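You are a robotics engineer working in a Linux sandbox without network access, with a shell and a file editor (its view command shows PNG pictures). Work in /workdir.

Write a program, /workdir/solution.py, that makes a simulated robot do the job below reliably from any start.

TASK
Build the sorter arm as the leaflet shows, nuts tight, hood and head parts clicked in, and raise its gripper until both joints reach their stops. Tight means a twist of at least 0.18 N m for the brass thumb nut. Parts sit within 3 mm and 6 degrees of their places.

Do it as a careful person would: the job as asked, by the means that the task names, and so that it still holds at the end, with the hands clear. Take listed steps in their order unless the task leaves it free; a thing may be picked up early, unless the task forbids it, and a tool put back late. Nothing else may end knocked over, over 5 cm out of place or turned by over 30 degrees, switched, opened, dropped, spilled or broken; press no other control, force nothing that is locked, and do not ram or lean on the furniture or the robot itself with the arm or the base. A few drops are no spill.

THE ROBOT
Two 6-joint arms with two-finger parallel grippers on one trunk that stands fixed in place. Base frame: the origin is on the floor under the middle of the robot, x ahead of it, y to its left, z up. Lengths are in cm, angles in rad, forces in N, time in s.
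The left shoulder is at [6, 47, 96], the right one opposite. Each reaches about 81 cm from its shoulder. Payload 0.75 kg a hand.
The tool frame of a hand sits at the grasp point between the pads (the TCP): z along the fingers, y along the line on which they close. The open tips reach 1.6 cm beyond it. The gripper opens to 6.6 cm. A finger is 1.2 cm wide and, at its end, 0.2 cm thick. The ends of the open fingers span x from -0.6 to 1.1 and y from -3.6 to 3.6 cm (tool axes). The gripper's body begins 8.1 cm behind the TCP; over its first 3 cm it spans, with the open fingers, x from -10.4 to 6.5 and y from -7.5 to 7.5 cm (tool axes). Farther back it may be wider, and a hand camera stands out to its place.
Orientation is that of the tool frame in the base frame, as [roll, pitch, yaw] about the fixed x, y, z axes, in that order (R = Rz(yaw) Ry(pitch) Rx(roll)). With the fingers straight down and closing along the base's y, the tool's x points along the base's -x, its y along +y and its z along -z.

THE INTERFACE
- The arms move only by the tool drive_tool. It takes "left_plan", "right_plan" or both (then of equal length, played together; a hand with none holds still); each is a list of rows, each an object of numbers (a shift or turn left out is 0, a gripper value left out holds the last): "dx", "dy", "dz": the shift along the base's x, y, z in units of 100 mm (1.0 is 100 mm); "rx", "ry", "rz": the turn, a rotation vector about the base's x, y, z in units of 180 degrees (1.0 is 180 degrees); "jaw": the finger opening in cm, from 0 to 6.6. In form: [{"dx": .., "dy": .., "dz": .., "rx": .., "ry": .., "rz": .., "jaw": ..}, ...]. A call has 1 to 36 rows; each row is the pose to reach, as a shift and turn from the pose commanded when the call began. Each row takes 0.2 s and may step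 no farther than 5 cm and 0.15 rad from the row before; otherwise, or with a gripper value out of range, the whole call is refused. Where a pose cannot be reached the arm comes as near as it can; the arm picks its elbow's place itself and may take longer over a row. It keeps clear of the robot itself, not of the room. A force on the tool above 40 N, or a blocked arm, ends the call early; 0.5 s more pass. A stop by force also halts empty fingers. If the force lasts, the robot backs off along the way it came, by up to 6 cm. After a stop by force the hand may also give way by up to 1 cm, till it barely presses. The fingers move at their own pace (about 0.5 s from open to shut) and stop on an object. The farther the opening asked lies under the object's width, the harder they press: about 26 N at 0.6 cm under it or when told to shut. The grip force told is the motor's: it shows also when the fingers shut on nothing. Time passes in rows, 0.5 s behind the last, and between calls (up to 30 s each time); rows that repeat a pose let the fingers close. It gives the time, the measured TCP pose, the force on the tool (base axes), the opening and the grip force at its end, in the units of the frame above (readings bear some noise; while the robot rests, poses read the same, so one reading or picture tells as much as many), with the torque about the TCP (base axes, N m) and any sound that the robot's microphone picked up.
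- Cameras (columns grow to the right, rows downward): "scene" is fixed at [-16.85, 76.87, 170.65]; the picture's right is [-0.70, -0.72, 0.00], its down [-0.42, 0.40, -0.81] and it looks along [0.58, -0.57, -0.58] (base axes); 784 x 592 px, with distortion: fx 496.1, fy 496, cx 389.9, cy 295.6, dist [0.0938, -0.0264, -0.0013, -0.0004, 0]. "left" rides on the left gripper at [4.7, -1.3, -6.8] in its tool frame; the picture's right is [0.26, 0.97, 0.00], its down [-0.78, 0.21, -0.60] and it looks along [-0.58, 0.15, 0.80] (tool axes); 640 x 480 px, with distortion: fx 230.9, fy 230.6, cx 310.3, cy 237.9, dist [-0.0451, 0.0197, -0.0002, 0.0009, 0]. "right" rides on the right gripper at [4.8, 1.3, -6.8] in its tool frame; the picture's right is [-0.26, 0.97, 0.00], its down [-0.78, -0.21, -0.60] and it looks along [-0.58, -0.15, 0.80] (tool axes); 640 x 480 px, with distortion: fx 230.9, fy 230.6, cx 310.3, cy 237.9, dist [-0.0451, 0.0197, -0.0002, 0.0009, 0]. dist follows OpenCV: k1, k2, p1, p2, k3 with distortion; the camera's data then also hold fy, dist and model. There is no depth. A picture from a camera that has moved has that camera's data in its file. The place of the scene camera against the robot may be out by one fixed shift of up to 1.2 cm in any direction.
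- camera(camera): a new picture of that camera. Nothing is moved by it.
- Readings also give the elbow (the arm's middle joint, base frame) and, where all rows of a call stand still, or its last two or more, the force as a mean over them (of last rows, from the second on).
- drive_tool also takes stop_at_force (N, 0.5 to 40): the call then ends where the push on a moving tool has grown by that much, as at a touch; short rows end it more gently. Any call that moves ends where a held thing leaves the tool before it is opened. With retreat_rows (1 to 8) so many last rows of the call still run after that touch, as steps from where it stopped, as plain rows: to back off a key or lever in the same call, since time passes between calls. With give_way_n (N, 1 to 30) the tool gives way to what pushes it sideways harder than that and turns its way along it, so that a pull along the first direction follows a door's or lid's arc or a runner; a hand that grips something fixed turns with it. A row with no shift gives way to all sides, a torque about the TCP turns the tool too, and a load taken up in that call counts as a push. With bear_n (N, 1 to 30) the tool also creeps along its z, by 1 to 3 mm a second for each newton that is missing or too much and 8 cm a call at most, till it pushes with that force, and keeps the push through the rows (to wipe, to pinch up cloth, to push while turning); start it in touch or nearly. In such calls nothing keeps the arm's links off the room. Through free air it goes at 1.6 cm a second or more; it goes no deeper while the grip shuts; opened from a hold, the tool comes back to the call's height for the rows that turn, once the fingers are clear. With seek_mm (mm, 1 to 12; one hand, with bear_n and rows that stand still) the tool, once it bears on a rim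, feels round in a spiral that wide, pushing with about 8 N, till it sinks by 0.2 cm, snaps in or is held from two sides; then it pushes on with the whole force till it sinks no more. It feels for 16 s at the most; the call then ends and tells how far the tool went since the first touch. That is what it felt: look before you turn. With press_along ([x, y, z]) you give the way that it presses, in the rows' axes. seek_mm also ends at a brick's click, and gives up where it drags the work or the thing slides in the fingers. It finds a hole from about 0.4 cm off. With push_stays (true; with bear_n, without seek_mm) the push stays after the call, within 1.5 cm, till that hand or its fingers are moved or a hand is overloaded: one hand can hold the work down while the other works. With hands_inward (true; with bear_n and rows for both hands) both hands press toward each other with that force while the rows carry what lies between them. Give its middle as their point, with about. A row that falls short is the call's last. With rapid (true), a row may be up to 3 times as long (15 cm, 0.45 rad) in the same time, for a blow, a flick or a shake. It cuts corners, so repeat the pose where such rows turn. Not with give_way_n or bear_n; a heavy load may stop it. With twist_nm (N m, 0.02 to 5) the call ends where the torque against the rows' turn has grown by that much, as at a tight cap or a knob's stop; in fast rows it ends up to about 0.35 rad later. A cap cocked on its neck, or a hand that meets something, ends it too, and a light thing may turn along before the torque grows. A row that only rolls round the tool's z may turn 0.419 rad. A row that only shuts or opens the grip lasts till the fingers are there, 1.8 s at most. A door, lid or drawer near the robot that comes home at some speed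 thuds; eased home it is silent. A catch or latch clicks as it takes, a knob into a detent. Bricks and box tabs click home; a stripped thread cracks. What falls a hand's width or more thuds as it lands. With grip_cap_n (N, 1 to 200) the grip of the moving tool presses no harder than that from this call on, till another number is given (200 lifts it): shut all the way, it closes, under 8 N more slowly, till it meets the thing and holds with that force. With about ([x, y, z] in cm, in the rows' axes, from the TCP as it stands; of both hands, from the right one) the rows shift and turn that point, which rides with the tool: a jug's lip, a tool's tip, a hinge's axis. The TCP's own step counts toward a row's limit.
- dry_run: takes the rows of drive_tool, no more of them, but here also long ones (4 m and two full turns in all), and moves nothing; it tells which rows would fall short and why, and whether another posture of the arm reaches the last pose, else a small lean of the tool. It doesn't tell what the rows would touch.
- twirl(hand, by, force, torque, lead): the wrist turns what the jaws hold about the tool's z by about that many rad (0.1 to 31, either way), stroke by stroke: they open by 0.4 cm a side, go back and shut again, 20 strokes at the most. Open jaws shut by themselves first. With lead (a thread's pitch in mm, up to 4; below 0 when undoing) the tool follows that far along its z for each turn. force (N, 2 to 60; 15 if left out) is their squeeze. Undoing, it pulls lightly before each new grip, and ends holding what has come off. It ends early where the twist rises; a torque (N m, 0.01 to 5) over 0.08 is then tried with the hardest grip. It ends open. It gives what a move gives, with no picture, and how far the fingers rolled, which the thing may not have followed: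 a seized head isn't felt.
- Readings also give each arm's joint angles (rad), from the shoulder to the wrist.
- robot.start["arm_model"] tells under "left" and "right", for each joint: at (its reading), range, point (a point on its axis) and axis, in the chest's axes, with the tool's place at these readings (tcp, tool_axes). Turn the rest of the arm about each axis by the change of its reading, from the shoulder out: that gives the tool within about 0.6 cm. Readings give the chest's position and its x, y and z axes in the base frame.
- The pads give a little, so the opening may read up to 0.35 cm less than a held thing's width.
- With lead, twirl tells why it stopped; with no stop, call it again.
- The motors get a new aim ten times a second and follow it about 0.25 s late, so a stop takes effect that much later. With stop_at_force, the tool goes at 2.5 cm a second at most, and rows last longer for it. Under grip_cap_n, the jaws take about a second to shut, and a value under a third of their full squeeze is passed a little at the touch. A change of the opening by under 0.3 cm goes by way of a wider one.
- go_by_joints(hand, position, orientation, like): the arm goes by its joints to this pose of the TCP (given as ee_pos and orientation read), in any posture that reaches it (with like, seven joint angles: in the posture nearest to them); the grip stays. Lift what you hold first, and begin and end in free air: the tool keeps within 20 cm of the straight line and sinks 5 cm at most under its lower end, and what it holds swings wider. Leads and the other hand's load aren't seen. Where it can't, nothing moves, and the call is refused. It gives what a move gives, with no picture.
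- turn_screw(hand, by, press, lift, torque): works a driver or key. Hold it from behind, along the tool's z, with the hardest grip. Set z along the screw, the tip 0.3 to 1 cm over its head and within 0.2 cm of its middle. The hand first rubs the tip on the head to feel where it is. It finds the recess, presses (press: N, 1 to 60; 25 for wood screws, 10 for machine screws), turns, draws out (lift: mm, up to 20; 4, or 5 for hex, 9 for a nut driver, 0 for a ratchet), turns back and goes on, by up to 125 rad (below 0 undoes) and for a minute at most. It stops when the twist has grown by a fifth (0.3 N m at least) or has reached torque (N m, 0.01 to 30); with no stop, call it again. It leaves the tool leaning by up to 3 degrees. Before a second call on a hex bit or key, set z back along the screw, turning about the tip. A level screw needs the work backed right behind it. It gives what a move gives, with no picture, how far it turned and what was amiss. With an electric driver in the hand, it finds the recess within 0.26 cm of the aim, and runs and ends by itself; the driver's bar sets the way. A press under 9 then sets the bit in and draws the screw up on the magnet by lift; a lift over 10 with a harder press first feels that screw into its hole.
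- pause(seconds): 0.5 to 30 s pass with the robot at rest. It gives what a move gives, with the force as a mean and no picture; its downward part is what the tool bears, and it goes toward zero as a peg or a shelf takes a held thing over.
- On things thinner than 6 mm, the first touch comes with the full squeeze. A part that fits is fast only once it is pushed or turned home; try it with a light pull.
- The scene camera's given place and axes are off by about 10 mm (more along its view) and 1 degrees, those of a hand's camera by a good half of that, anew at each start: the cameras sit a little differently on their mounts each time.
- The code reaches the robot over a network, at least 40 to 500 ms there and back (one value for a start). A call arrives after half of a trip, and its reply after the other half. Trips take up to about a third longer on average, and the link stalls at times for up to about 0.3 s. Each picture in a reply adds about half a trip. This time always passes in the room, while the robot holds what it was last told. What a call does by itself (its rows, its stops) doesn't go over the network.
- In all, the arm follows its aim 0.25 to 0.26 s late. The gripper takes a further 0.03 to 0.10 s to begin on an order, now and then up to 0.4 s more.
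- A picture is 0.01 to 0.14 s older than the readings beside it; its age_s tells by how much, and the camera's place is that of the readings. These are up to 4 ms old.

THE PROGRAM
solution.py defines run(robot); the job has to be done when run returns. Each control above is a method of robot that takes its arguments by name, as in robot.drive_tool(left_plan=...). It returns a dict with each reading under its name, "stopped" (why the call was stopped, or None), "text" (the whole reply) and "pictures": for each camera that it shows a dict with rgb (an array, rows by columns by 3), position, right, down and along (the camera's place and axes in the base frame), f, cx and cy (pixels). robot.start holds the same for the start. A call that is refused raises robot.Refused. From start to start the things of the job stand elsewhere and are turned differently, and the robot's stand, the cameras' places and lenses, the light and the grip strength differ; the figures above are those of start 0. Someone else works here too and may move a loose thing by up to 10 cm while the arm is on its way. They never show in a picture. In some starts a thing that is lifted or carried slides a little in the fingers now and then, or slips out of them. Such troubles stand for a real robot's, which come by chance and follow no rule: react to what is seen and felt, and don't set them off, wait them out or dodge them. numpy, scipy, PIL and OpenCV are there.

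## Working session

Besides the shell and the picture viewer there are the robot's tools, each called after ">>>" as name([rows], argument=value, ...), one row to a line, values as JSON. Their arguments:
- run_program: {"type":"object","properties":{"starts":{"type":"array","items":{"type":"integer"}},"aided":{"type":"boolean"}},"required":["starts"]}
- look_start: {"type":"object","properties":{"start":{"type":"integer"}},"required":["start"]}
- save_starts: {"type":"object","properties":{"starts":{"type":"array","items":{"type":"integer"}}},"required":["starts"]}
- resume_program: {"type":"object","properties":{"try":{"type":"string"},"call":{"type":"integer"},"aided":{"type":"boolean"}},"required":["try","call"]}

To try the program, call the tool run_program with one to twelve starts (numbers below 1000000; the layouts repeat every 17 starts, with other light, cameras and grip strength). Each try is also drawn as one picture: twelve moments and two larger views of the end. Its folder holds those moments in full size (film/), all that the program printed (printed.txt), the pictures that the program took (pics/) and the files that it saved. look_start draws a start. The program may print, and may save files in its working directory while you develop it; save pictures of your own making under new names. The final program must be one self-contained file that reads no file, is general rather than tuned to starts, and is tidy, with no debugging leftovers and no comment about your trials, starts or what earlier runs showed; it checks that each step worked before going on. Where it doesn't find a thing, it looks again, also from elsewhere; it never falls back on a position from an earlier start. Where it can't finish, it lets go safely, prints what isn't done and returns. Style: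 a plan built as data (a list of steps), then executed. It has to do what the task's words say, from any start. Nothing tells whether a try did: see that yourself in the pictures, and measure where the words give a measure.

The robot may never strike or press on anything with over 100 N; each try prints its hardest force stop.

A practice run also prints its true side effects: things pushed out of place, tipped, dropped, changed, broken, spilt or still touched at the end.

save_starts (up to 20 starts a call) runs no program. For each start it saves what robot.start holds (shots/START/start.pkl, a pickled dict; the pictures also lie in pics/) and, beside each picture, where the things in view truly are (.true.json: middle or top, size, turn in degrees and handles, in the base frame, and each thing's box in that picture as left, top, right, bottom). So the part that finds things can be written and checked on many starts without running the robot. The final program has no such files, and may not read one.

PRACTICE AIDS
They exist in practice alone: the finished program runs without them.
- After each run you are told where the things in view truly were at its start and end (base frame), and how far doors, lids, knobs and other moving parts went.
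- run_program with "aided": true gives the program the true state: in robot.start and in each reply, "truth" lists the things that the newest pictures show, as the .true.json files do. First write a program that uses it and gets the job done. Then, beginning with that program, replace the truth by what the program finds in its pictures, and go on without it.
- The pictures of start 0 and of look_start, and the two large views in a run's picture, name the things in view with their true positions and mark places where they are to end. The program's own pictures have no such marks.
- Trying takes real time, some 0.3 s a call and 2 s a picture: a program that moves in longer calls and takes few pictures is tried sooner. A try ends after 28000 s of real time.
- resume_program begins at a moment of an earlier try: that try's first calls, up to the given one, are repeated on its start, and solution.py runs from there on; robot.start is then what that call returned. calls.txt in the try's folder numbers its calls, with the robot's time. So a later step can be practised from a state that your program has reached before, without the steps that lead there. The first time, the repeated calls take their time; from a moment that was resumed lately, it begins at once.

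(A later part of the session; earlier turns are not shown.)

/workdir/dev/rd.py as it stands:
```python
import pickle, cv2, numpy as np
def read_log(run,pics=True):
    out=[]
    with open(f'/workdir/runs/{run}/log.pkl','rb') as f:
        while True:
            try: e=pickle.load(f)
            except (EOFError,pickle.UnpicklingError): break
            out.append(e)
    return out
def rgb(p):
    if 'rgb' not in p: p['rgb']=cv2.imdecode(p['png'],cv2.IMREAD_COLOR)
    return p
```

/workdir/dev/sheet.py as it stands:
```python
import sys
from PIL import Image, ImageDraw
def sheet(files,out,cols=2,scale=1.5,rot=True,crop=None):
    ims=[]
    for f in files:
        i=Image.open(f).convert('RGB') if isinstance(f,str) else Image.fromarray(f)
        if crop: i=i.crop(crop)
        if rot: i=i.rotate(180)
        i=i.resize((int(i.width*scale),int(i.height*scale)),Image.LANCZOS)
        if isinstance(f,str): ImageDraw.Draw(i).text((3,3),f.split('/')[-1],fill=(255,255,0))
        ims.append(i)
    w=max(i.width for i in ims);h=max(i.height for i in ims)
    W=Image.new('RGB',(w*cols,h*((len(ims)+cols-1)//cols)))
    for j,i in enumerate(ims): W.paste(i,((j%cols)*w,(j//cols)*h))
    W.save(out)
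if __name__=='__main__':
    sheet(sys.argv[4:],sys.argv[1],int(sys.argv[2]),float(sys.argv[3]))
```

```bash
cd /workdir; cat src/c_models.py src/b_solid.py; cat dev/aid.py dev/full.py dev/log.py dev/ed.py
```

```text
# ---------------------------------------------------------------- the hand, the kit's base and its parts

def finger_pieces():
    def wedge(outline, thickness):
        inner = np.array([(x, 0.1 * (TIP - z), z) for x, z in outline])
        return FINGER, inner, inner + [(0, thickness(z), 0) for _, z in outline], False
    return [wedge([(0.03, TIP), (1.03, TIP), (2.16, -3.9), (-2.41, -5.1)], lambda z: 0.165 + 0.318 * (TIP - z)),
            wedge([(1.9, -3.55), (2.69, -4.26), (2.93, -4.7), (2.93, -5.1), (2.64, -5.55), (2.08, -5.75), (-1.8, -5.8),
                   (-2.26, -5.55), (-2.41, -5.1)], lambda z: 1.87),
            box(FINGER, (-1.71, 2.08), (0.76, 2.6), (-8.1, -5.8))]


@functools.lru_cache(maxsize=64)
def fingers(gap):
    one = moved(pose((0, gap / 2, 0)), finger_pieces())
    return Solid(one + moved(pose(axes=np.diag([1, -1, 1])), one))


@functools.lru_cache(maxsize=64)
def padded_fingers(gap):
    return Solid(fingers(gap).pieces + [box(FINGER, 0.6, (s * gap / 2, s * (gap / 2 + 0.2)), (0, TIP)) for s in (1, -1)])


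TIP, WIDE_OPEN = 1.6, 6.6
HAND_BODY = Solid([box(FINGER, (-1.9, 2.4), 7.6, (-11.2, -8.1)), box(FINGER, (4.2, 6.5), 2.2, (-9.6, -7.0)),
                   box(FINGER, (1.7, 6.0), 2.0, (-13.5, -9.6)), box(FINGER, (-7.0, 1.7), 1.8, (-15.0, -11.2)),
                   slab(FINGER, [(-8.4, -10.0), (-10.4, -10.4), (-12.7, -13.0), (-11.0, -15.5), (-6.3, -15.0), (-6.3, -11.4)], 1, (-2.4, 2.4)),
                   peg(FINGER, 0, 0, (-24, -15), 4.2, 8)])


def wall(axis, inner, outward, span, z, thickness=0.27):
    """A pocket's wall with its lead-in."""
    outer = inner + outward * thickness
    return slab(ORANGE, [(inner, z[0]), (outer, z[0]), (outer, z[1] - 0.08), (inner + outward * 0.255, z[1]), (inner, z[1] - 0.24)],
                axis, span)


def pocket(x, y, half_x, half_y, z):
    return [piece for s in (1, -1) for piece in (wall(1, x + s * half_x, s, (y - half_y - 0.27, y + half_y + 0.27), z),
                                                 wall(0, y + s * half_y, s, (x - half_x - 0.27, x + half_x + 0.27), z))]


# The base's frame: origin under the middle of its board, FEET above the desk; x toward the head, z up.
DESK, FEET = 75.0, 0.6
BOARD_TOP, DECK_TOP, POST_TOP, HEAD_TOP = 1.5, 6.7, 9.25, 9.2
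TURRET_X, ARM_Y, POST_X, POST_Y, PAD_X, FRONT_Y = -8.75, 1.0, 5.25, 5.82, 2.29, -6.0
SHOULDER_PIVOT, ELBOW_PIVOT = np.array([TURRET_X, ARM_Y, 10.2]), np.array([1.25, ARM_Y, 18.6])
JOINT_RANGES, HEAD_MIDDLE = np.array([30, 25]) * DEG, np.array([13.5, ARM_Y, 10.0])
TUBE_AXIS, TUBE_RADIUS = unit((0.62, 0, -0.785)), 0.95


def base_pieces():
    x, y = TURRET_X, ARM_Y
    pieces = [box(WOOD, 18.25, 9, (0, BOARD_TOP)), box(WOOD, (12, 13.9), (y - 1, y + 1), (BOARD_TOP, HEAD_TOP - 0.4)),
              box(METAL, (x - 4.4, x + 4.4), (y - 4.66, y + 4.66), (DECK_TOP - 0.4, DECK_TOP)),
              peg(PLAIN, x, y, (BOARD_TOP, DECK_TOP - 0.4), 4.0),
              box(ORANGE, (PAD_X - 3.31, PAD_X + 3.31), (FRONT_Y - 2.11, FRONT_Y + 2.11), (BOARD_TOP, 1.9)),
              *pocket(-15.35, 0, 1.09, 2.1, (BOARD_TOP, 3.4)), *pocket(11.76, FRONT_Y, 3.53, 1.77, (BOARD_TOP, 2.31))]
    for s in (1, -1):
        pieces += [box(METAL, (x - 6.02, x + 6.02), (y + s * 4.66, y + s * 7.82), (DECK_TOP - 0.4, DECK_TOP)),
                   wall(0, y + s * 7.49, s, (x - 2.57, x + 2.57), (DECK_TOP, 7.43), 0.32),
                   slab(PLAIN, [(x - 2.7, DECK_TOP), (x + 2.7, DECK_TOP), (x + 2, 11.5), (x + 1, 12.6), (x, 12.85), (x - 1, 12.6),
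                                (x - 2, 11.5)], 1, (y + s * 1.9, y + s * 2.25)),
                   peg(BRASS, PAD_X + s * 2.5, FRONT_Y + s * 1.2, (1.9, 2.4), 0.34, 10),
                   peg(BRASS, PAD_X + s * 2.5, FRONT_Y + s * 1.2, (2.4, 2.87), 0.17, 10)]
        for u, top in ((-1, 10.5), (1, 10.1)):
            pieces += [wall(1, x + u * 2.57, u, (y + s * near, y + s * far), (DECK_TOP, 7.92), 0.49)
                       for near, far in ((4.24, 7.52), (3.02, 3.71))]
            pieces += [peg(METAL, x + u * POST_X, y + s * POST_Y, (DECK_TOP, POST_TOP), 0.6),
                       peg(METAL, x + u * POST_X, y + s * POST_Y, (POST_TOP, top), 0.29, 10)]
    return pieces


def upper_arm_pieces():
    outline = [(TURRET_X - 1.6, 10), (TURRET_X + 1, 8.9), (2.5, 17.5), (2.9, 18.9), (1.9, 20.1), (0.3, 19.8), (TURRET_X - 1.1, 11.4)]
    return [slab(PLAIN, outline, 1, (ARM_Y + s * 1.4, ARM_Y + s * 1.85)) for s in (1, -1)]


def forearm_pieces():
    pieces = [rod(PLAIN, ELBOW_PIVOT - 1.3 * TUBE_AXIS, ELBOW_PIVOT + 11.2 * TUBE_AXIS, 1.15),
              box(METAL, (6.9, 18.05), (ARM_Y - 1.9, ARM_Y + 1.9), (HEAD_TOP - 0.4, HEAD_TOP))]
    pieces += [box(PLAIN, (7.2, 8.9), (ARM_Y + s * 1.2, ARM_Y + s * 1.5), (HEAD_TOP, 11.1)) for s in (1, -1)]
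    for x, half_x, half_y in ((10.6, 0.78, 1.53), (13.21, 0.73, 1.34), (16.23, 1.33, 1.63)):
        pieces += pocket(x, ARM_Y, half_x, half_y, (HEAD_TOP, 9.88))
    return pieces


def lifted(shares):
    """How the upper arm and the forearm have moved once their joints have gone these shares of the way to their stops."""
    upper, fore = (pose(pivot) @ pose(axes=rot_y(-angle)) @ pose(-pivot)
                   for pivot, angle in zip((SHOULDER_PIVOT, ELBOW_PIVOT), shares * JOINT_RANGES))
    return upper, upper @ fore


def base_solid(shares):
    upper, fore = lifted(shares)
    return Solid(base_pieces() + moved(upper, upper_arm_pieces()) + moved(fore, forearm_pieces()))


BASE = base_solid(0)


# A part's frame: origin under the middle of its body, z up, x and y as the base's when it is in place.
def banded_servo(x, y, band, levels, ears, label):
    return [box(material, x, y, z) for material, z in zip((BLACK, band, BLACK), zip(levels, levels[1:]))] + [
        box(BLACK, *ears), box(METAL, x + 0.01, *label)]


def claw_pieces():
    outlines = ([(1.3, 0.63), (1.3, 1.35), (3.6, 2.09), (3.6, 1.41)], [(5.75, 0.42), (5.75, 0.77), (3.6, 2.09), (3.6, 1.41)])
    return [box(BLACK, 1.27, 1.54, (0, 2.1))] + [
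        slab(METAL, np.array(outline) * (1, s), 2, (1.0, 1.7)) for outline in outlines for s in (1, -1)]


SHAPES = {
    'battery': bevelled(BLUE, 3.5, 1.68, 2.0, 0.14) + [box(WHITE, 2.63, 1.23, (1.9, 2.01))],
    'turret servo': banded_servo(0.99, 2.0, RED, (0, 0.9, 2.56, 3.65), (0.84, 2.7, (2.78, 3.03)), (1.44, (1.0, 2.3))) + [
        peg(WHITE, 0, 1.0, (4.1, 4.6), 1.15), peg(WHITE, 0, 1.0, (4.6, 6.0), 0.72)],
    'large servo': [box(BLACK, 2.49, 2.19, (0, 2.5)), box(BLACK, 3.3, (1.13, 1.41), (0.22, 2.28)),
                    box(WHITE, 1.8, (-0.91, 0.6), (2.4, 2.51)), rod(METAL, (1.27, 2.6, 1.25), (1.27, 2.98, 1.25), 1.0)],
    'strap': [box(ORANGE, 6.2, 0.89, (0, 0.6))] + [peg(HOLE, s * POST_X, 0, (0.5, 0.605), 0.37, 10) for s in (1, -1)],
    'thumb nut': [peg(BRASS, 0, 0, (1.3, 1.405), 1.26, 24), peg(KNURL, 0, 0, (0.3, 1.4), 1.27, 24), peg(HOLE, 0, 0, (1.3, 1.41), 0.35, 10)],
    'servo board': [box(GREEN, 3.0, 1.79, (0, 0.16)), box(METAL, 0.9, 0.79, (0.16, 1.6)),
                    box(BLUE, (-2.81, -1.91), (0.02, 1.61), (0.16, 1.03)), box(BLACK, (1.41, 2.78), (-1.6, -0.96), (0.16, 0.9))] + [
        peg(HOLE, s * 2.5, s * 1.19, (0.06, 0.165), 0.23, 8) for s in (1, -1)],
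    'hood': [box(GLASS, 3.6, 2.4, (0, 3.0))],
    'wrist servo': banded_servo(0.75, 1.48, BLUE, (0, 0.66, 1.97, 2.65), (0.61, 1.8, (2.02, 2.22)), (1.07, (0.75, 1.76))) + [
        peg(WHITE, 0, 0.74, (2.95, 3.2), 0.65)],
    'wrist camera': [box(YELLOW, 0.67, 1.27, (0, 4.44)), rod(HOLE, (0.67, 0, 3.58), (1.19, 0, 3.58), 0.58)],
    'claw': claw_pieces(),
}


@dataclass(frozen=True)
class Grip:
    """Where a part may be pinched: the closing line's yaw (degrees), the width there and spots for the fingertips."""
    yaws: tuple
    width: float
    spots: tuple
    lean: int = 45
    cost: float = 0.0
    play: float = 0.2


class Kind:
    """A kind of part. It looks and fits the same after 1 / folds of a turn; it is spotted by its colour."""

    def __init__(self, name, colour, folds, grips, number=1):
        self.name, self.colour, self.folds, self.grips, self.number = name, colour, folds, grips, number
        self.solid = Solid(SHAPES[name])
        self.core = self.solid.middles[self.solid.materials == colour][0]
        self.radius = float(np.linalg.norm(self.solid.corners - self.core, axis=1).max())


KINDS = {kind.name: kind for kind in (
    Kind('battery', BLUE, 2, [Grip((90,), 3.36, ((0, 0, 1.0),))]),
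    Kind('turret servo', BLACK, 1, [Grip((0,), 1.98, ((0, -0.5, 2.0),)), Grip((90,), 5.4, ((0, 0, 1.6),)),
                                    Grip((0, 45, 90, 135), 1.44, ((0, 1.0, 5.15),), cost=4.0, play=0.85)]),
    Kind('large servo', BLACK, 1, [Grip((0,), 4.98, ((0, -0.3, 1.4), (0, -1.0, 1.4), (0, -1.6, 1.4)))], number=2),
    Kind('strap', ORANGE, 2, [Grip((90,), 1.78, ((0, 0, 0.08),), lean=30)], number=2),
    Kind('thumb nut', BRASS, 36, [Grip((0, 30, 60, 90, 120, 150), 2.54, ((0, 0, 0.3),), lean=15)], number=2),
    Kind('servo board', GREEN, 1, [Grip((0,), 1.8, ((0, 0, 0.5),)), Grip((90,), 1.58, ((0, 0, 0.5),))]),
    Kind('hood', GLASS, 2, [Grip((90,), 4.8, tuple((x, 0, 2.0) for x in (0, -2.0, 2.0, -2.7, 2.7)))]),
    Kind('wrist servo', BLACK, 1, [Grip((0,), 1.5, ((0, 0, 1.2),)), Grip((90,), 3.6, ((0, 0, 1.4),), cost=1.0)]),
    Kind('wrist camera', YELLOW, 1, [Grip((90,), 2.56, ((0, 0, 2.4),))]),
    Kind('claw', BLACK, 1, [Grip((90,), 3.08, ((0, 0, 0.9),))]))}


@dataclass(frozen=True)
class Seat:
    """A part's place on the base. It meets its guides at the height entry, and is safely between them below sunk."""
    kind: str
    place: tuple
    entry: float
    sunk: float
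    yaw: float = 0.0
    threaded: bool = False
    clicks: bool = False

    @property
    def frame(self):
        return pose(self.place, rot_z(self.yaw * DEG))


BATTERY_BAY = Seat('battery', (11.76, FRONT_Y, BOARD_TOP), 0.81, 0.4)
TURRET_POCKET = Seat('turret servo', (-15.35, 0, BOARD_TOP), 1.9, 0.7)
CRADLES = [Seat('large servo', (TURRET_X, ARM_Y + s * 5.25, DECK_TOP), 1.22, 0.4, 90 + s * 90) for s in (1, -1)]
STRAP_POSTS = [Seat('strap', (TURRET_X, ARM_Y + s * POST_Y, POST_TOP), 1.25, 0.45) for s in (1, -1)]
STUDS = [Seat('thumb nut', (TURRET_X - POST_X, ARM_Y + s * POST_Y, POST_TOP + 0.6), 0.65, 0.8, threaded=True) for s in (1, -1)]
BOARD_PINS = Seat('servo board', (PAD_X, FRONT_Y, 2.4), 0.47, 0.25)
HOOD_PAD = Seat('hood', (PAD_X, FRONT_Y, BOARD_TOP), 2.5, 0.3, clicks=True)
HEAD_POCKETS = [Seat(kind, (x, ARM_Y, HEAD_TOP), 0.68, 0.35, clicks=True)
                for kind, x in (('wrist servo', 10.6), ('wrist camera', 13.21), ('claw', 16.23))]


# ---------------------------------------------------------------- solids made of convex pieces

NOTHING, PLAIN, METAL, WOOD, ORANGE, BRASS, BLACK, WHITE, BLUE, GREEN, YELLOW, RED, GLASS, FINGER, HOLE, KNURL = range(16)


def rectangle(x, y, z):
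    return np.array([(x[0], y[0], z), (x[1], y[0], z), (x[1], y[1], z), (x[0], y[1], z)], float)


def box(material, x, y, z):
    """A piece is (material, one end's outline, the other end's outline, whether its sides are round).
    A single number for x or y is half the width about zero."""
    x, y = [(-a, a) if np.isscalar(a) else a for a in (x, y)]
    return material, rectangle(x, y, z[0]), rectangle(x, y, z[1]), False


def bevelled(material, x, y, height, bevel):
    def level(inset, z):
        a, b, c = x - inset, y - inset, bevel - 0.5 * inset
        return np.array([(a, b - c, z), (a - c, b, z), (c - a, b, z), (-a, b - c, z),
                         (-a, c - b, z), (c - a, -b, z), (a - c, -b, z), (a, c - b, z)])
    levels = level(bevel, 0), level(0, bevel), level(0, height - bevel), level(bevel, height)
    return [(material, low, high, False) for low, high in zip(levels, levels[1:])]


def slab(material, outline, axis, span):
    """A convex outline in the two other axes, drawn out along one axis."""
    return material, *[np.insert(np.array(outline, float), axis, level, axis=1) for level in span], False


def rod(material, start, end, radius, sides=16):
    start, end = np.array(start, float), np.array(end, float)
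    along = unit(end - start)
    first = unit(np.cross(along, (0, 1, 0) if abs(along[1]) < 0.9 else (1, 0, 0)))
    angles = np.arange(sides)[:, None] * 2 * math.pi / sides
    ring = (np.cos(angles) * first + np.sin(angles) * np.cross(along, first)) / math.cos(math.pi / sides) ** 0.67
    return material, start + radius * ring, end + radius * ring, True


def peg(material, x, y, z, radius, sides=16):
    return rod(material, (x, y, z[0]), (x, y, z[1]), radius, sides)


def moved(frame, pieces):
    return [(material, apply(frame, a), apply(frame, b), smooth) for material, a, b, smooth in pieces]


class Solid:
    def __init__(self, pieces):
        self.pieces = pieces
        corners, normals, anchors, edges, starts = [], [], [], [], []
        for index, (_, a, b, smooth) in enumerate(pieces):
            n, v, f = len(a), len(corners), len(normals)
            middle = (a.mean(0) + b.mean(0)) / 2
            sides = np.cross(np.roll(b, -1, 0) - a, b - np.roll(a, -1, 0))
            caps = [np.cross(e - e.mean(0), np.roll(e, -1, 0) - e.mean(0)).sum(0) for e in (a, b)]
            points = np.r_[a, a[:1], b[:1]]
            outward = unit(np.r_[sides, caps])
            outward *= np.sign(((points - middle) * outward).sum(1))[:, None]
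            starts.append(f)
            corners += [*a, *b]
            normals += list(outward)
            anchors += list(points)
            for i in range(n):
                j = (i + 1) % n
                edges += [(v + i, v + j, f + i, f + n, index, 0), (v + n + i, v + n + j, f + i, f + n + 1, index, 0),
                          (v + j, v + n + j, f + i, f + j, index, smooth)]
        self.corners, self.normals, self.edges = np.array(corners), np.array(normals), np.array(edges, int)
        self.offsets = (self.normals * anchors).sum(1)
        self.starts = np.array(starts)
        self.counts = np.diff(np.r_[self.starts, len(normals)])
        self.materials = np.array([p[0] for p in pieces])
        clouds = [np.r_[p[1], p[2]] for p in pieces]
        self.middles = np.array([(c.min(0) + c.max(0)) / 2 for c in clouds])
        self.radii = np.array([np.linalg.norm(c - m, axis=1).max() for c, m in zip(clouds, self.middles)])
        self.low, self.high = self.corners.min(0), self.corners.max(0)

    def planes(self, index):
        span = slice(self.starts[index], self.starts[index] + self.counts[index])
        return self.normals[span], self.offsets[span]

    def cast(self, origin, rays):
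        """Distance along each unit ray to the first piece that it meets, and that piece (-1: none)."""
        depth, piece = np.full(len(rays), np.inf), np.full(len(rays), -1)
        to = self.middles - origin
        along = rays @ to.T
        near = (to * to).sum(1) - along * np.abs(along) < self.radii ** 2
        for index in np.flatnonzero(near.any(0)):
            chosen = np.flatnonzero(near[:, index])
            normals, offsets = self.planes(index)
            rate = normals @ rays[chosen].T
            reach = (offsets - normals @ origin)[:, None] / np.where(rate == 0, 1e-12, rate)
            enter = np.where(rate < 0, reach, 0).max(0)
            hit = (enter < np.where(rate >= 0, reach, np.inf).min(0)) & (enter < depth[chosen])
            depth[chosen[hit]], piece[chosen[hit]] = enter[hit], index
        return depth, piece

    def distance(self, points, within=3.0):
        """How far each point lies outside the solid (a lower bound, at most within)."""
        result = np.full(len(points), float(within))
        close = np.flatnonzero(((points > self.low - within) & (points < self.high + within)).all(1))
        if len(close):
            points = points[close]
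            square = (points ** 2).sum(1)[:, None] - 2 * points @ self.middles.T + (self.middles ** 2).sum(1)
            near = square < (self.radii + within) ** 2
            for index in np.flatnonzero(near.any(0)):
                chosen = np.flatnonzero(near[:, index])
                normals, offsets = self.planes(index)
                gap = (normals @ points[chosen].T - offsets[:, None]).max(0)
                result[close[chosen]] = np.minimum(result[close[chosen]], gap)
        return result

    def points(self):
        """Points along all edges and in the middle of each piece, for clearance checks."""
        spacing = 0.6
        a, b = self.corners[self.edges[:, 0]], self.corners[self.edges[:, 1]]
        counts = np.ceil(np.linalg.norm(b - a, axis=1) / spacing).astype(int) + 1
        points = np.concatenate([np.linspace(p, q, n) for p, q, n in zip(a, b, counts)])
        return np.r_[self.middles, points[np.unique(np.round(points / (0.6 * spacing)), axis=0, return_index=True)[1]]]


def gap_between(solid, frame, other, within):
    """The clearance (at most within) between a solid at that pose in the other's frame, and the other."""
    corners = apply(frame, solid.corners)
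    if (corners.min(0) > other.high + within).any() or (corners.max(0) < other.low - within).any():
        return within
    return min(other.distance(apply(frame, solid.points), within).min(), solid.distance(apply(inv(frame), other.points), within).min())


def cast_all(things, rays):
    """things: (solid, pose in the camera's frame). Gives depth, material and the number of the thing."""
    depth, material, which = np.full(len(rays), np.inf), np.zeros(len(rays), int), np.full(len(rays), -1)
    for number, (solid, frame) in enumerate(things):
        reach, piece = solid.cast(inv(frame)[:3, 3], rays @ frame[:3, :3])
        nearer = reach < depth
        depth[nearer], material[nearer], which[nearer] = reach[nearer], solid.materials[piece[nearer]], number
    return depth, material, which


_S = {'robot': None, 'bench': None, 'keep': None, 'step': 0}
_NAMES={'large servo':'large servo','servo strap':'strap','turret servo':'turret servo','servo board':'servo board','battery pack':'battery','brass thumb nut':'thumb nut','board hood':'hood','wrist servo':'wrist servo','wrist camera':'wrist camera','claw gripper':'claw'}
_CENTRE={'large servo':(0,.35,1.25),'strap':(0,0,.3),'thumb nut':(0,0,.7),'turret servo':(0,0,3),'wrist servo':(0,0,1.6),'servo board':(0,0,.8),'battery':(0,0,1),'hood':(0,0,1.5),'wrist camera':(.3,0,2.2),'claw':(2.3,0,1.1)}
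def _fmt(a):
    if isinstance(a, np.ndarray):
        if a.shape == (6,): return '[' + ' '.join(f'{v*10:.1f}' for v in a[:3]) + '|' + ' '.join(f'{v/DEG:.1f}' for v in a[3:]) + ']'
        return '[' + ' '.join(f'{v:.2f}' for v in a.ravel()) + ']'
    if isinstance(a, (float, np.floating)): return f'{a:.2f}'
    return str(a)
def note(*a):
    r = _S['robot']
    with open('notes.txt', 'a') as f: f.write(f'{r.n if r else 0} ' + ' '.join(_fmt(x) for x in a) + '\n')
def keep(tag, view, fit):
    r = _S['robot']
    if r is None or not hasattr(fit, 'agree') or len(fit.agree) != len(fit.outline.points): return
    with open('fits.pkl', 'ab') as f:
        _pk.dump(dict(n=r.n, tag=tag, side=view.arm.side, frame=fit.frame, merit=fit.merit, score=fit.score, points=apply(fit.frame, fit.outline.points).astype('f4'), agree=fit.agree.astype('f4'), telling=fit.outline.telling.astype('i1')), f)
def describe(g):
    x = g.tool[:3, 0]; return f'{math.degrees(math.atan2(x[1], x[0])):.0f}/{math.degrees(math.asin(x[2])):.0f}'
def _truth(name, near):
    r = _S['robot']
    T = [t for t in r.truth if _NAMES.get(t['name']) == name]
    return min(T, key=lambda t: norm(np.array(t['centre']) - near)) if T else None
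def check_truth(b, p):
    c = apply(p.frame, _CENTRE[p.kind.name]); T = [t for t in _S['robot'].seen if _NAMES.get(t['name']) == p.kind.name]
    if not T: return 0
    t = min(T, key=lambda t: norm(np.array(t['centre']) - c)); per = 360 / p.kind.folds
    return norm(np.array(t['centre']) - c) + abs((math.degrees(yaw_of(p.frame)) - t['yaw'] + per / 2) % per - per / 2) / 20
def true_error(b, p, target):
    r = _S['robot']; B = [t for t in r.seen if t['name'] == 'sorter arm base']
    t = _truth(p.kind.name, apply(p.frame, _CENTRE[p.kind.name]))
    if not B or t is None: return ''
    base = pose([*B[-1]['centre'][:2], 75.6], rot_z(B[-1]['yaw'] * DEG))
    e = apply(inv(base), t['centre']) - apply(target, _CENTRE[p.kind.name]); per = 360 / p.kind.folds
    return 'T[' + ' '.join(f'{v*10:.1f}' for v in e) + f"|t{t.get('tilt', 0):.0f} {(t['yaw'] - math.degrees(yaw_of(base @ target)) + per / 2) % per - per / 2:.1f}]"
_SEATS = [TURRET_POCKET, BATTERY_BAY, *CRADLES, *STRAP_POSTS, *STUDS, BOARD_PINS, HOOD_PAD, *HEAD_POCKETS]
_ARM = 'errors gripped in_hand mount aim sense order command bias reading angles gap force twist reply clicks'.split()
def mark(tag):
    b, r = _S['bench'], _S['robot']
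    if b is None: return
    d = dict(step=_S['step'], tag=tag, arms=[{**{k: getattr(a, k) for k in _ARM}, 'reply': {k: v for k, v in a.reply.items() if k not in ('pictures', 'truth')}, 'held': b.parts.index(a.held) if a.held else None, 'grasp': a.grasp and grasps_of(a.held.kind).index(a.grasp) if a.held else None} for a in b.arms],
             state=b.calibration.state, cov=b.calibration.covariance, tints=b.tints, base=b.base.frame, seen=r.seen[-40:] if tag == 'look' else r.seen, truth=r.truth, origin=b.origin, lost_at=b.lost_at, shares=b.shares, known=b.base_known, mistakes=[(k.name, p) for k, p in b.mistakes],
             parts=[{**{k: v for k, v in vars(p).items() if k not in ('solid', 'kind')}, 'kind': p.kind.name, 'seat': _SEATS.index(p.seat) if p.seat else None} for p in b.parts])
    _os.makedirs('ck', exist_ok=True); _pk.dump(d, open(f'ck/{r.n}.pkl' if tag != 'look' else f'ck/{r.n}.look', 'wb'))
    if tag != 'look': note('MARK', _S['step'], tag)
def restore(cls, robot, d):
    start = robot.start
    robot.start = {**start, 'pictures': {s: dict(right=(1, 0, 0), down=(0, 1, 0), along=(0, 0, 1), position=(0, 0, 0)) for s in ('left', 'right')}}
    for s in ('left', 'right'):
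        for k, v in (('ee_pos', (30, 0, 100)), ('orientation', (3.1, 0, 3.1)), ('joint angles', [0] * 7), ('finger_gap', 0), ('gripper_force', 0), ('wrist_force', (0, 0, 0)), ('torque', (0, 0, 0))): robot.start.setdefault(f'{s}_{k}', v)
    relax, Arm.relax = Arm.relax, lambda s: None
    b = cls(robot); Arm.relax = relax
    b.parts = []
    for p in d['parts']:
        t = Thing(KINDS[p['kind']].solid, p['frame'], KINDS[p['kind']]); vars(t).update({k: v for k, v in p.items() if k != 'kind'}); t.seat = None if p.get('seat') is None else _SEATS[p['seat']]; b.parts.append(t)
    for a, s in zip(b.arms, d['arms']):
        a.bias = np.zeros(6); a.clicks = 0; a.gripped = s['in_hand']; vars(a).update(s); a.held = None if s['held'] is None else b.parts[s['held']]; a.grasp = grasps_of(a.held.kind)[s['grasp']] if a.held and s.get('grasp') is not None else None
    b.calibration.state, b.calibration.covariance, b.tints, b.base.frame = d['state'], d['cov'], {k: v if isinstance(v, list) else [v] for k, v in d['tints'].items()}, d['base']
    b.lost_at = d.get('lost_at'); b.shares = d.get('shares', np.zeros(2)); b.base.solid = base_solid(b.shares)
    b.renew_landmarks(); robot.seen = d['seen']; robot.truth = d.get('truth', []); b.origin = d.get('origin'); b.base_known = d.get('known', True); b.mistakes = [(KINDS[k], p) for k, p in d.get('mistakes', [])]; _S['step'] = d['step']
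    return b
def begin(cls, robot):
    robot = _S['robot'] = Logged(robot)
    if _RESUME:
        import base64
        d = _pk.loads(base64.b64decode(_RESUME)); b = restore(cls, robot, d); robot.n = _RESUME_AT
    else: b = cls(robot)
    _S['bench'] = b
    return b
def say(b, arm, tag, seat):
    note('  ' + tag, f'q6 {arm.angles[5]:.2f} tw {arm.twist:.3f} gap {arm.gap:.2f}', arm.force, apply(inv(b.base.frame @ seat.frame) @ arm.tool, (0, 0, 1.2)) * 10)
def joints_now():
    r = _S['robot']
    return ' '.join(f"{t['name'][:4]} {t.get('now', t['centre'])}" for t in r.truth if t['name'] in ('forearm', 'upper arm', 'sorter arm base'))
def execute(robot, plan):
    b = begin(Worker, robot)
    while _S['step'] < len(plan):
        step = plan[_S['step']]
        if not carry_out(b, step):
            note('GAVE UP', step.goal); return
        _S['step'] += 1
        mark('step')
    note('FINISHED')


def run(robot):
    execute(robot, PLAN)


import pickle as _pk, time as _time, os as _os
class Logged:
    """dev wrapper: records every call"""
    def __init__(s,robot):
        s._r=robot; s.start=robot.start; s.Refused=robot.Refused; s.n=0; s.tag=''; s.truth=[]; s.seen=[]
        s.f=open('log.pkl','wb'); s._put('start',{},robot.start,0)
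    def _put(s,name,kw,r,dt):
        d={k:v for k,v in r.items() if k!='pictures'}
        if r.get('truth'):
            s.truth=r['truth']
            for t in r['truth']:
                s.seen=[u for u in s.seen if not (u['name']==t['name'] and (t['name']=='sorter arm base' or norm(np.subtract(u['centre'],t['centre']))<1))][-150:]+[t]
        if r.get('pictures'):
            d['pictures']={c:{k:v for k,v in p.items() if k!='rgb'} for c,p in r['pictures'].items()}
        _pk.dump(dict(n=s.n,name=name,kw=kw,r=d,dt=dt,tag=s.tag),s.f); s.f.flush()
        if name!='camera' and name!='start':
            extra=r.get('stopped') or ''
            for key in r:
                if not key.startswith(('left','right','chest','stop')) and key not in ('stopped','text','t','truth','pictures'): extra+=f' {key}={r[key]}'
            for line in r.get('text','').split('\n'):
                if line and not line.startswith(('left','right','chest','t:','stopped')) and line.split(':')[0] not in r: extra+=' // '+line
                if 'out of reach' in line: extra+=' // '+line
            if extra: note('   !',extra)
    def __getattr__(s,name):
        fn=getattr(s._r,name)
        def call(**kw):
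            t=_time.time(); s.n+=1
            r=fn(**kw); s._put(name,kw,r,_time.time()-t); s.reply=r; return r
        return call
def sub(f,a,b,n=1):
    f='/workdir/'+f if f[0]!='/' else f
    s=open(f).read(); assert a in s,(f,a); open(f,'w').write(s.replace(a,b) if n==0 else s.replace(a,b,n))
def between(f,a,b,new):
    f='/workdir/'+f if f[0]!='/' else f; s=open(f).read(); i=s.index(a); j=s.index(b,i) if b else len(s); open(f,'w').write(s[:i]+new+s[j:])
```

```bash
cd /workdir; ls runs | tr '\n' ' '; echo; grep -v "head pan" runs/024_112/notes.txt | grep -n "tight\|spin\|TROUBLE" | head -70 | cut -c1-150
```

```text
002_start1 003_start0 004_start16 005_start16 006_start16 007_start16 007_start4 008_start16 008_start4 009_start17 009_start18 009_start19 009_start20 009_start21 009_start22 009_start23 009_start24 009_start25 010_start16 010_start20 010_start21 011_start16 011_start21 011_start24 012_start16 012_start21 012_start24 013_start16 013_start21 013_start24 014_start16 015_start1 015_start16 015_start5 016_start16 017_start1 017_start11 017_start16 019_start1 019_start11 019_start15 019_start16 020_start11 021_start15 022_start100 022_start101 022_start102 022_start103 022_start104 022_start105 022_start106 022_start107 023_start119 023_start121 023_start124 023_start125 023_start134 023_start135 024_start108 024_start109 024_start110 024_start111 024_start112 024_start113 024_start114 024_start115 024_start116 024_start136 024_start141 024_start151 025_start116 026_start110 027_start100 027_start114 027_start116 027_start151 028_start15 grep: runs/024_112/notes.txt: No such file or directory
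```

```bash
cd /workdir; cat dev/lib.py | head -70; cat dev/t9.py; cat dev/calls.py; cat dev/show.py
```

```text
import sys,pickle,glob,time,json
sys.path.insert(0,'/workdir/dev')
def _load(*names):
    for n in names:
        f=glob.glob(f'/workdir/src/{n}_*.py')[0]
        exec(compile(open(f).read(),f,'exec'),globals())
import os
_load(*[n for n in os.environ.get('MODS','abcdefghi') if glob.glob(f'/workdir/src/{n}_*.py')])
from rd import read_log, rgb as withrgb
from sheet import sheet
from plot import panel, grid
np.set_printoptions(precision=2,suppress=True,linewidth=200)
def campose(p):
    u,_,vt=np.linalg.svd(np.array([p['right'],p['down'],p['along']],float).T); return pose(p['position'],u@vt)
def toolpose(r,side): return pose(r[side+'_ee_pos'],Rotation.from_euler('xyz',r[side+'_orientation']).as_matrix())
def overlay(pic,items,k=3,crop=None,pad=25,size=None,raw=None,turn=True):
    """items: (points in the camera frame, colours)"""
    im=np.clip(pic.rgb if raw is None else raw,0,255).astype('u1')
    px=[pic.pixels(ideal_of(p)) for p,c in items]
    if crop is None: crop=(0,0,640,480)
    elif isinstance(crop,str):
        a=px[0] if len(px[0]) else np.array([[320,200]]); lo=a.min(0)-pad;hi=a.max(0)+pad
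        if size: m=(lo+hi)/2;h=(hi-lo).max()/2;lo=m-h;hi=m+h
        crop=(*lo,*hi)
    if size: k=size/(crop[2]-crop[0])
    M=np.array([[k,0,-k*crop[0]],[0,k,-k*crop[1]]],float)
    im=cv2.warpAffine(im,M,(int(round((crop[2]-crop[0])*k)),int(round((crop[3]-crop[1])*k))),flags=cv2.INTER_CUBIC)
    for a,(p,c) in zip(px,items):
        c=np.broadcast_to(c,(len(a),3))
        for q,cc in zip(a,c): cv2.circle(im,(int((q[0]-crop[0])*k*16),int((q[1]-crop[1])*k*16)),int(16*(1.0 if k<3 else 1.3)),tuple(int(v) for v in cc),-1,cv2.LINE_AA,4)
    return im[::-1,::-1].copy() if turn else im
def fitdots(f):
    if not hasattr(f,'agree') or len(f.agree)!=len(f.outline.points): return (np.zeros((0,3)),(0,0,0))
    return (apply(f.frame,f.outline.points),np.where((f.agree>0.2)[:,None],(0,255,0),np.where((f.outline.telling>0)[:,None],(255,0,255),(0,200,255))))
def label(im,t):
    for i,s in enumerate(t.split('\n')):
        cv2.putText(im,s,(3,13+14*i),0,0.45,(0,0,0),3);cv2.putText(im,s,(3,13+14*i),0,0.45,(255,255,0),1)
    return im
def bundle(make,par,free,views,iters=6,reaches=None,psig=0.5,verbose=True):
    """views: dicts pic, frame (solid in the camera), others(callable or list), sig; fits the free parameters and all the frames"""
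    names=list(free); p0=np.array([par[n] for n in names])
    for it in range(iters):
        reach=(reaches or [4,4,3,3,2,2,2,2,2,2])[it]
        S=Solid(make(par)); dC=[]
        for n in names:
            q=dict(par);q[n]+=1e-3; dC.append((np.concatenate([np.r_[p[1],p[2]] for p in make(q)])-S.corners)/1e-3)
        dC=np.array(dC); K=len(names); A=np.eye(K)/psig**2; b=(p0-np.array([par[n] for n in names]))/psig**2; back=[]; rs=[]
        for v in views:
            pic=v['pic']; o=Outline(pic,S,v['frame'],v.get('others',()),2.5)
            if len(o.points)<10: back.append(None); continue
            off,q=o.measure(pic,v['frame'],reach)
            if 'mask' in v: q=q*v['mask'](o)
            P=apply(v['frame'],o.points); al=(ideal_of(P)*o.normal).sum(1); rate=np.c_[o.normal,-al]*(pic.focal/P[:,2:])
            c=P.mean(0); Jv=np.c_[rate,np.cross(P-c,rate)]; e=S.edges[o.edge]
            dP=dC[:,e[:,0]]*(1-o.share)[:,None]+dC[:,e[:,1]]*o.share[:,None]
            Jp=np.einsum('knj,nj->nk',dP,rate@v['frame'][:3,:3])
            w=q/(1+(off/(0.4*reach))**2)**2; rs.append(off[q>0.3])
            H=(Jv.T*w)@Jv+np.diag(1/np.array(v.get('sig',[1,1,1,.1,.1,.1]))**2); B=(Jv.T*w)@Jp; g=(Jv.T*w)@off; Hi=np.linalg.inv(H)
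            A+=(Jp.T*w)@Jp-B.T@Hi@B; b+=(Jp.T*w)@off-B.T@Hi@g; back.append((Hi,B,g,c))
        d=np.linalg.solve(A,b)
        for n,x in zip(names,d): par[n]+=x
        for v,k in zip(views,back):
            if k is None: continue
            s=k[0]@(k[2]-k[1]@d); v['frame']=nudged(pose(k[3]),s)@pose(-k[3])@v['frame']
        if verbose: print('it',it,'median |r|',np.median(abs(np.concatenate(rs))).round(3),len(np.concatenate(rs)))
    sd=np.sqrt(np.diag(np.linalg.inv(A)))
    print('  '.join(f'{n}={par[n]:.2f}'+(f'(~{s:.2f})' if s>0.03 else '') for n,s in zip(names,sd)))
    return par
def joints(r,side): return np.array(r[side+'_joint angles'])[[0,1,3,4,5,6]]
def chain(side): return Chain([6,47 if side=='left' else -47,96],-1 if side=='left' else 1)
from t6 import *
ORDER=[TURRET_POCKET,BATTERY_BAY]+SEATS[2:]
for n in map(int,sys.argv[1:]):
    b=bench_of(n); t0=time.time(); print(n,end=' ')
    for seat in ORDER:
        k=KINDS[seat.kind]; P=b.loose(k); s=seat.kind[:2]+seat.kind[-2:]
        if not P: print(s,'absent',end=' | '); continue
        p=P[0]
        try:
            for i in range(3):
                t=time.time(); l,p=best_of([(l.cost,l,p) for l,p in [(plan_leg(b,p,seat),p) for p in P]],'none'); P=[p]; s+=f' {l.arm.side[0]}{describe(l.grasp)}={l.cost:.1f}'+(f'[{time.time()-t:.0f}s]' if time.time()-t>8 else '')
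                if l.rest is None: break
                p.frame=l.rest; r=inv(b.base.frame)@l.rest; s+=f'>({r[0,3]:.0f},{r[1,3]:.0f})'
            p.frame=b.base.frame@seat.frame; p.seat=seat
            if seat.threaded: a,ax=plan_spin(b,p); s+=f' spin {a.side[0]}{tilt_of(pose(axes=ax@DOWN))/DEG:.0f}'
            if seat.clicks: a,g=plan_press(b,p); s+=f' press {a.side[0]}{tilt_of(g@pose(axes=DOWN))/DEG:.0f}'
        except Trouble as e: s+=' FAIL '+str(e)
        print(s,end=' | '); p.frame=b.base.frame@seat.frame; p.seat=seat
    try:
        a,ax=plan_lift(b); print('lift',a.side[0],ax[:,2],ax[2,1].round(),end=' ')
    except Trouble as e: print('FAIL',e)
    print(f'{time.time()-t0:.0f}s')
from lib import *
from lib import _fmt
run=sys.argv[1].replace('_','_start'); side={'l':'left','r':'right'}[sys.argv[2]]; a,b=int(sys.argv[3]),int(sys.argv[4]); last=None
for e in read_log(run):
    r=e['r']
    if side+'_ee_pos' in r:
        T=toolpose(r,side)
        if a<=e['n']<=b:
            rows=e['kw'].get(side+'_plan',[]); row=rows[-1] if rows else {}
            print(e['n'],e['name'][:5],len(rows),'cmd',_fmt(np.array([row.get(k,0)*s for k,s in zip(('dx','dy','dz','rx','ry','rz'),(10,10,10,np.pi,np.pi,np.pi))])),'got',_fmt(difference(T,last)),'F',np.array(r[side+'_wrist_force']),'g',r[side+'_finger_gap'],{k:v for k,v in e['kw'].items() if 'plan' not in k} or '',r['stopped'] or '')
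        last=T
    elif a<=e['n']<=b: print(e['n'],e['name'])
from lib import *
# usage: show.py [size] run:n[:tag] ...   (n negative: from the end)
args=sys.argv[1:]; size=int(args.pop(0)) if args[0].isdigit() else 400; ims=[]; run=None
for a in args:
    p=a.split(':')
    if '_' in p[0]: run=p.pop(0).replace('_','_start'); F=read_fits(run)
    n=int(p[0]); mode=p[1] if len(p)>1 else ''
    if n<0: n=sorted({f['n'] for f in F})[n]
    fs=[f for f in F if f['n']==n]; d=picdata(run,n); pic=Picture(d)
    items=[(f['points'],np.where((f['agree']>0.2)[:,None],(0,255,0),np.where((f['telling']>0)[:,None],(255,0,255),(0,200,255)))) for f in fs[::-1]]
    if mode=='full' or not items: im=overlay(pic,items,crop=(0,0,640,480),size=size,raw=d['rgb'])
    else:
        if 'r' in mode: items=[(items[0][0],items[0][1])]; 
        im=overlay(pic,items,crop='auto',size=size,raw=np.clip(255*(d['rgb']/255.)**0.75,0,255),pad=60 if 'w' in mode else 25)
        if 'r' in mode:
            px=pic.pixels(ideal_of(items[0][0])); pad=60 if 'w' in mode else 25; lo=px.min(0)-pad;hi=px.max(0)+pad;m=(lo+hi)/2;h=(hi-lo).max()/2
            im=overlay(pic,[],crop=(*(m-h),*(m+h)),size=size,raw=np.clip(255*(d['rgb']/255.)**0.75,0,255))
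    ims.append(label(im,f"{run[-2:]}:{n} "+' '.join(f"{f['merit']:.2f}" for f in fs)))
sheet(ims,'/workdir/v/a.png',max(1,min(len(ims),1600//size)),1,False)
```

```bash
cd /workdir; grep -v "head pan" runs/024_start112/notes.txt | grep "tight\|spin\|TROUBLE" | head -60 | cut -c1-130; cd dev; python - <<'E'
from lib import *
L=read_log('024_start112')
for e in L[::-1]:
    T=e['r'].get('truth')
    if T and any('nut' in t['name'] for t in T):
        print([t for t in T if 'nut' in t['name']][0]); break
E
ls /workdir/runs/024_start112 | head -20
```

```text
250 spin left 0.00
329   tight 2.188 lag 0.016 tw 0.091 2.50 [-0.40 0.40 0.00]
330   tight 2.154 lag 0.012 tw 0.028 2.46 [-1.00 0.40 0.40]
331   tight 2.122 lag 0.010 tw 0.006 2.45 [-0.30 0.50 -0.20]
332   tight 2.093 lag 0.012 tw 0.099 2.44 [1.80 -1.00 2.40]
333   tight 2.075 lag 0.023 tw 0.042 2.44 [-2.00 1.10 1.80]
334   tight 2.045 lag 0.023 tw 0.112 2.43 [-0.20 0.70 1.50]
335   tight 2.009 lag 0.017 tw 0.135 2.43 [-2.50 1.10 0.50]
336   tight 1.982 lag 0.020 tw 0.145 2.43 [1.70 -1.10 3.40]
337   tight 1.956 lag 0.024 tw 0.126 2.43 [0.60 -0.90 2.40]
338   tight 1.924 lag 0.022 tw 0.144 2.43 [1.50 -1.40 3.10]
339   tight 1.898 lag 0.026 tw 0.217 2.43 [0.90 -1.10 3.00]
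340   tight 1.865 lag 0.023 tw 0.162 2.43 [1.70 -1.00 2.10]
341   tight 1.837 lag 0.025 tw 0.181 2.44 [2.60 -1.00 3.10]
342   tight 1.801 lag 0.019 tw 0.166 2.43 [-3.30 1.00 -0.20]
343   tight 1.778 lag 0.026 tw 0.179 2.43 [-4.00 1.20 -0.30]
344   tight 1.739 lag 0.017 tw 0.143 2.40 [0.60 -0.40 2.50]
345   tight 1.697 lag 0.006 tw 0.076 2.39 [0.70 -1.00 2.80]
346   tight 1.671 lag 0.009 tw 0.051 2.32 [-3.80 0.20 -0.70]
367   tight 2.192 lag 0.021 tw 0.113 2.53 [3.00 -1.90 -0.40]
368   tight 2.169 lag 0.027 tw 0.160 2.53 [2.00 -2.10 0.00]
369   tight 2.138 lag 0.027 tw 0.143 2.53 [1.90 -1.30 0.60]
370   tight 2.106 lag 0.025 tw 0.154 2.53 [1.80 -0.80 0.40]
371   tight 2.071 lag 0.020 tw 0.136 2.53 [1.90 -1.30 0.30]
372   tight 2.036 lag 0.014 tw 0.109 2.50 [-1.40 1.00 0.00]
373   tight 2.002 lag 0.010 tw 0.052 2.47 [-0.80 2.20 0.10]
374   tight 1.971 lag 0.010 tw 0.087 2.47 [-1.00 1.00 0.20]
375   tight 1.943 lag 0.012 tw 0.080 2.45 [2.70 -1.40 -0.50]
376   tight 1.922 lag 0.021 tw 0.071 2.45 [3.50 -2.10 0.30]
377   tight 1.889 lag 0.017 tw 0.167 2.44 [1.30 -1.20 0.40]
378   tight 1.868 lag 0.027 tw 0.162 2.44 [3.20 -1.80 0.00]
379   tight 1.835 lag 0.023 tw 0.172 2.44 [1.60 -1.30 -1.10]
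380   tight 1.807 lag 0.026 tw 0.180 2.44 [-2.40 0.90 0.70]
381   tight 1.781 lag 0.030 tw 0.216 2.45 [-2.00 1.40 0.20]
382   tight 1.749 lag 0.028 tw 0.190 2.45 [2.00 -1.20 -0.70]
383   tight 1.724 lag 0.033 tw 0.247 2.45 [1.70 -1.20 0.10]
384   tight 1.690 lag 0.029 tw 0.261 2.45 [2.50 -1.70 -0.20]
397   tight 2.195 lag 0.023 tw 0.152 2.42 [-0.80 0.00 0.70]
398   tight 2.176 lag 0.035 tw 0.240 2.42 [-1.40 0.10 -0.10]
399   tight 2.144 lag 0.032 tw 0.222 2.43 [1.80 -2.00 0.60]
400   tight 2.110 lag 0.028 tw 0.240 2.49 [2.00 -1.80 -0.10]
401   tight 2.083 lag 0.031 tw 0.203 2.49 [2.10 -0.90 -0.40]
402   tight 2.047 lag 0.026 tw 0.191 2.49 [1.50 -1.10 -0.30]
403   tight 2.002 lag 0.010 tw 0.036 2.44 [0.50 -2.40 -0.30]
404   tight 1.984 lag 0.022 tw 0.092 2.46 [-0.60 0.00 -1.90]
405   tight 1.951 lag 0.019 tw 0.090 2.43 [2.10 -1.20 0.60]
406   tight 1.917 lag 0.015 tw 0.088 2.40 [1.90 -2.30 0.40]
407   tight 1.893 lag 0.022 tw 0.137 2.38 [-1.40 -0.20 -0.20]
408   tight 1.864 lag 0.023 tw 0.157 2.38 [1.00 -2.70 -0.20]
409   tight 1.837 lag 0.025 tw 0.177 2.38 [0.70 -1.50 0.00]
410   tight 1.805 lag 0.024 tw 0.186 2.38 [4.60 -4.10 3.20]
411   tight 1.781 lag 0.029 tw 0.165 2.38 [-0.70 -1.80 -1.70]
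412   tight 1.733 lag 0.011 tw 0.089 2.34 [2.20 -2.90 0.00]
413   tight 1.724 lag 0.032 tw 0.239 2.33 [-3.50 -0.80 -0.40]
414   tight 1.667 lag 0.005 tw -0.042 2.24 [-1.10 0.40 -0.30]
435   tight 2.196 lag 0.024 tw 0.177 2.45 [-1.10 1.10 3.70]
436   tight 2.172 lag 0.030 tw 0.206 2.46 [0.50 0.00 4.60]
437   tight 2.139 lag 0.027 tw 0.208 2.45 [0.80 -1.10 4.60]
438   tight 2.115 lag 0.033 tw 0.221 2.46 [-3.90 1.00 0.30]
439   tight 2.079 lag 0.028 tw 0.196 2.46 [1.00 -1.30 2.40]
{'name': 'brass thumb nut', 'centre': [53.3, 20.1, 86.1], 'size': [2.6, 2.6, 1.4], 'yaw': -13.0, 'tilt': 0, 'foot_top_z': [85.4, 86.8]}
calls.txt
ck
film.png
fits.pkl
log.pkl
notes.txt
printed.txt
solution.py
```

```bash
cd /workdir; for r in 024_start108 024_start109 024_start111 024_start115 024_start136 024_start141 023_start119 023_start121 023_start124 023_start125; do echo "== $r"; grep "  tight" runs/$r/notes.txt | awk '{ if ($1!=p+1) printf "\n%s: ", $1; printf "%s/%s ", substr($7,2,4), substr($5,index($5,".")+2,2); p=$1}'; echo; done; cd dev; python - <<'E'
from lib import *
L=read_log('024_start112')
for e in L:
    T=e['r'].get('truth')
    if 250<e['n']<470 and e['name']=='camera' and T:
        print(e['n'],[(t['yaw'],t['centre'][2]) for t in T if 'nut' in t['name'] and t['centre'][2]>84],end='; ')
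E
```

```text
== 024_start108

301: .131/10 .081/16 .141/20 .140/20 .140/12 .161/24 .174/20 .197/24 .151/20 .217/25 .286/28 .227/26 .248/34 .287/32 .221/25 .303/34 
419: .222/18 .218/24 .220/29 .259/29 .280/31 .318/36 
== 024_start109

287: .001/06 0.00/04 .040/08 .028/04 .030/07 .007/04 0.00/06 .018/03 .004/00 .015/06 .045/00 .035/05 .007/03 .013/01 .026/03 .014/02 0.02/02 .022/00 
326: .168/22 .167/20 .176/27 .166/25 .206/28 .233/32 .275/29 .230/34 .217/28 .203/32 .255/23 .211/30 .030/02 .018/06 .084/11 .040/12 .108/12 .113/22 
356: .035/03 .024/12 .074/16 .119/19 .162/21 .189/28 .185/24 .240/28 .219/26 .265/32 .212/30 .280/32 .049/05 .018/03 .039/06 .025/09 .027/05 .126/18 
393: .091/10 .067/14 .080/16 .097/17 .160/25 .156/27 .218/27 .184/27 .176/30 .224/28 .203/34 .233/30 .208/27 .128/23 0.00/01 .075/10 .060/12 .063/13 
423: .170/25 .001/01 .058/15 .072/08 .104/12 .174/25 .170/17 .168/25 .179/24 .193/25 .204/23 .235/30 .232/34 .248/30 .239/35 .026/02 .187/23 .062/10 
453: .193/24 .175/25 .174/23 .165/16 .072/11 .003/05 0.03/09 .069/09 .102/21 .198/27 .184/27 .253/33 .274/35 .297/37 .322/38 
568: .131/20 .096/21 .176/18 .137/22 .208/22 .200/25 .229/30 .240/25 .230/28 .222/23 .184/19 .221/23 .020/02 .172/20 .066/08 .064/11 .094/14 .130/12 
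598: .029/08 .028/11 .042/08 .166/18 .130/11 .125/17 .170/17 .210/25 .194/22 .233/25 .244/26 .249/30 .224/22 .300/36 .276/33 .227/25 .242/30 .041/01 
628: .147/19 .219/27 .139/18 .157/18 .094/09 0.02/05 0.00/02 .088/09 .177/16 .164/16 .159/18 .223/25 .213/26 .233/28 .224/26 .277/36 .234/28 .212/20 
658: .180/25 .238/32 .249/24 .064/11 .085/09 .055/09 .105/18 .132/21 .144/28 .184/28 .208/32 .173/33 .144/23 0.06/06 0.01/04 0.00/01 
696: .204/31 .255/34 .288/37 .307/36 
== 024_start111

357: .141/17 .212/21 .174/21 .219/23 .209/27 .260/26 .260/31 .283/29 .293/27 .301/31 
460: .041/07 .120/11 .110/11 .103/16 .168/19 .113/18 .110/18 .170/25 .150/15 .171/25 .188/27 .159/23 .217/28 .242/34 .237/30 .091/13 .000/01 0.00/06 
497: .154/24 .173/23 .200/28 .133/24 .149/27 0.03/05 .063/12 .054/10 .064/15 .113/19 .159/26 .179/25 .180/33 .199/27 .209/32 .239/38 .222/35 .243/37 
527: .182/23 .229/27 .238/28 .269/25 .100/15 .098/09 .090/17 .029/09 .128/19 .101/24 .191/27 .180/22 .201/30 .199/23 .268/41 .348/49 
== 024_start115

290: .169/19 .207/25 .277/31 .328/34 
394: .166/22 .175/25 .206/25 .244/31 .296/39 .275/39 .297/43 .285/35 .297/36 .288/39 .225/35 .092/10 .127/26 .119/20 .159/21 .158/25 .197/27 .195/23 
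426: .132/07 .172/23 .183/25 .212/34 .244/33 .255/36 .283/37 .319/37 
== 024_start136

324: .125/20 .123/18 .186/25 .151/23 .231/25 .214/27 .281/31 .240/33 .243/33 .230/31 .292/34 .259/33 .291/35 .263/34 .249/33 .225/32 .014/05 .194/24 
375: .009/06 .120/14 .117/17 .074/16 .093/15 .064/12 .156/19 .104/16 .162/30 .220/23 .169/24 .247/27 .290/35 .295/27 .264/30 .271/28 .040/06 .224/20 
405: .167/24 .217/29 .207/24 .167/23 .165/20 .160/22 .116/15 .047/07 .075/14 .146/18 .168/23 .197/26 .207/31 .238/27 .284/31 .311/34 
530: .110/16 .101/09 .078/04 .046/08 .098/12 .136/13 .110/12 .147/16 .206/16 .237/28 .203/23 .254/29 .258/38 .267/28 .297/39 .285/28 .303/39 
== 024_start141

361: .140/15 .156/20 .152/26 .175/26 .052/08 .077/11 .166/18 
400: .158/20 .185/22 .239/28 .196/25 .227/27 .198/21 .098/16 .129/23 .083/12 .052/13 .134/15 .115/20 .120/16 .190/23 .189/23 .191/24 .200/26 .226/30 
439: .233/26 .314/35 
546: .135/22 .141/12 .118/16 .202/28 .233/34 .105/18 .093/21 .130/26 .150/19 .176/27 .185/21 .224/28 .078/11 .192/30 .320/36 
== 023_start119

== 023_start121

== 023_start124

== 023_start125

253 [(133.0, 86.7)]; 262 [(-108.0, 86.6)]; 270 [(12.0, 86.5)]; 278 [(128.0, 86.5)]; 284 [(-112.0, 86.4)]; 294 [(13.0, 86.3)]; 302 [(132.0, 86.3)]; 308 [(-107.0, 86.2)]; 316 [(13.0, 86.1)]; 323 [(10.0, 86.1)]; 353 [(4.0, 86.1)]; 362 [(5.0, 86.1)]; 393 [(-2.0, 86.1)]; 421 [(-6.0, 86.1)]; 430 [(-6.0, 86.1)]; 458 [(-8.0, 86.1)]; 469 [(-8.0, 86.1)]; 
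```

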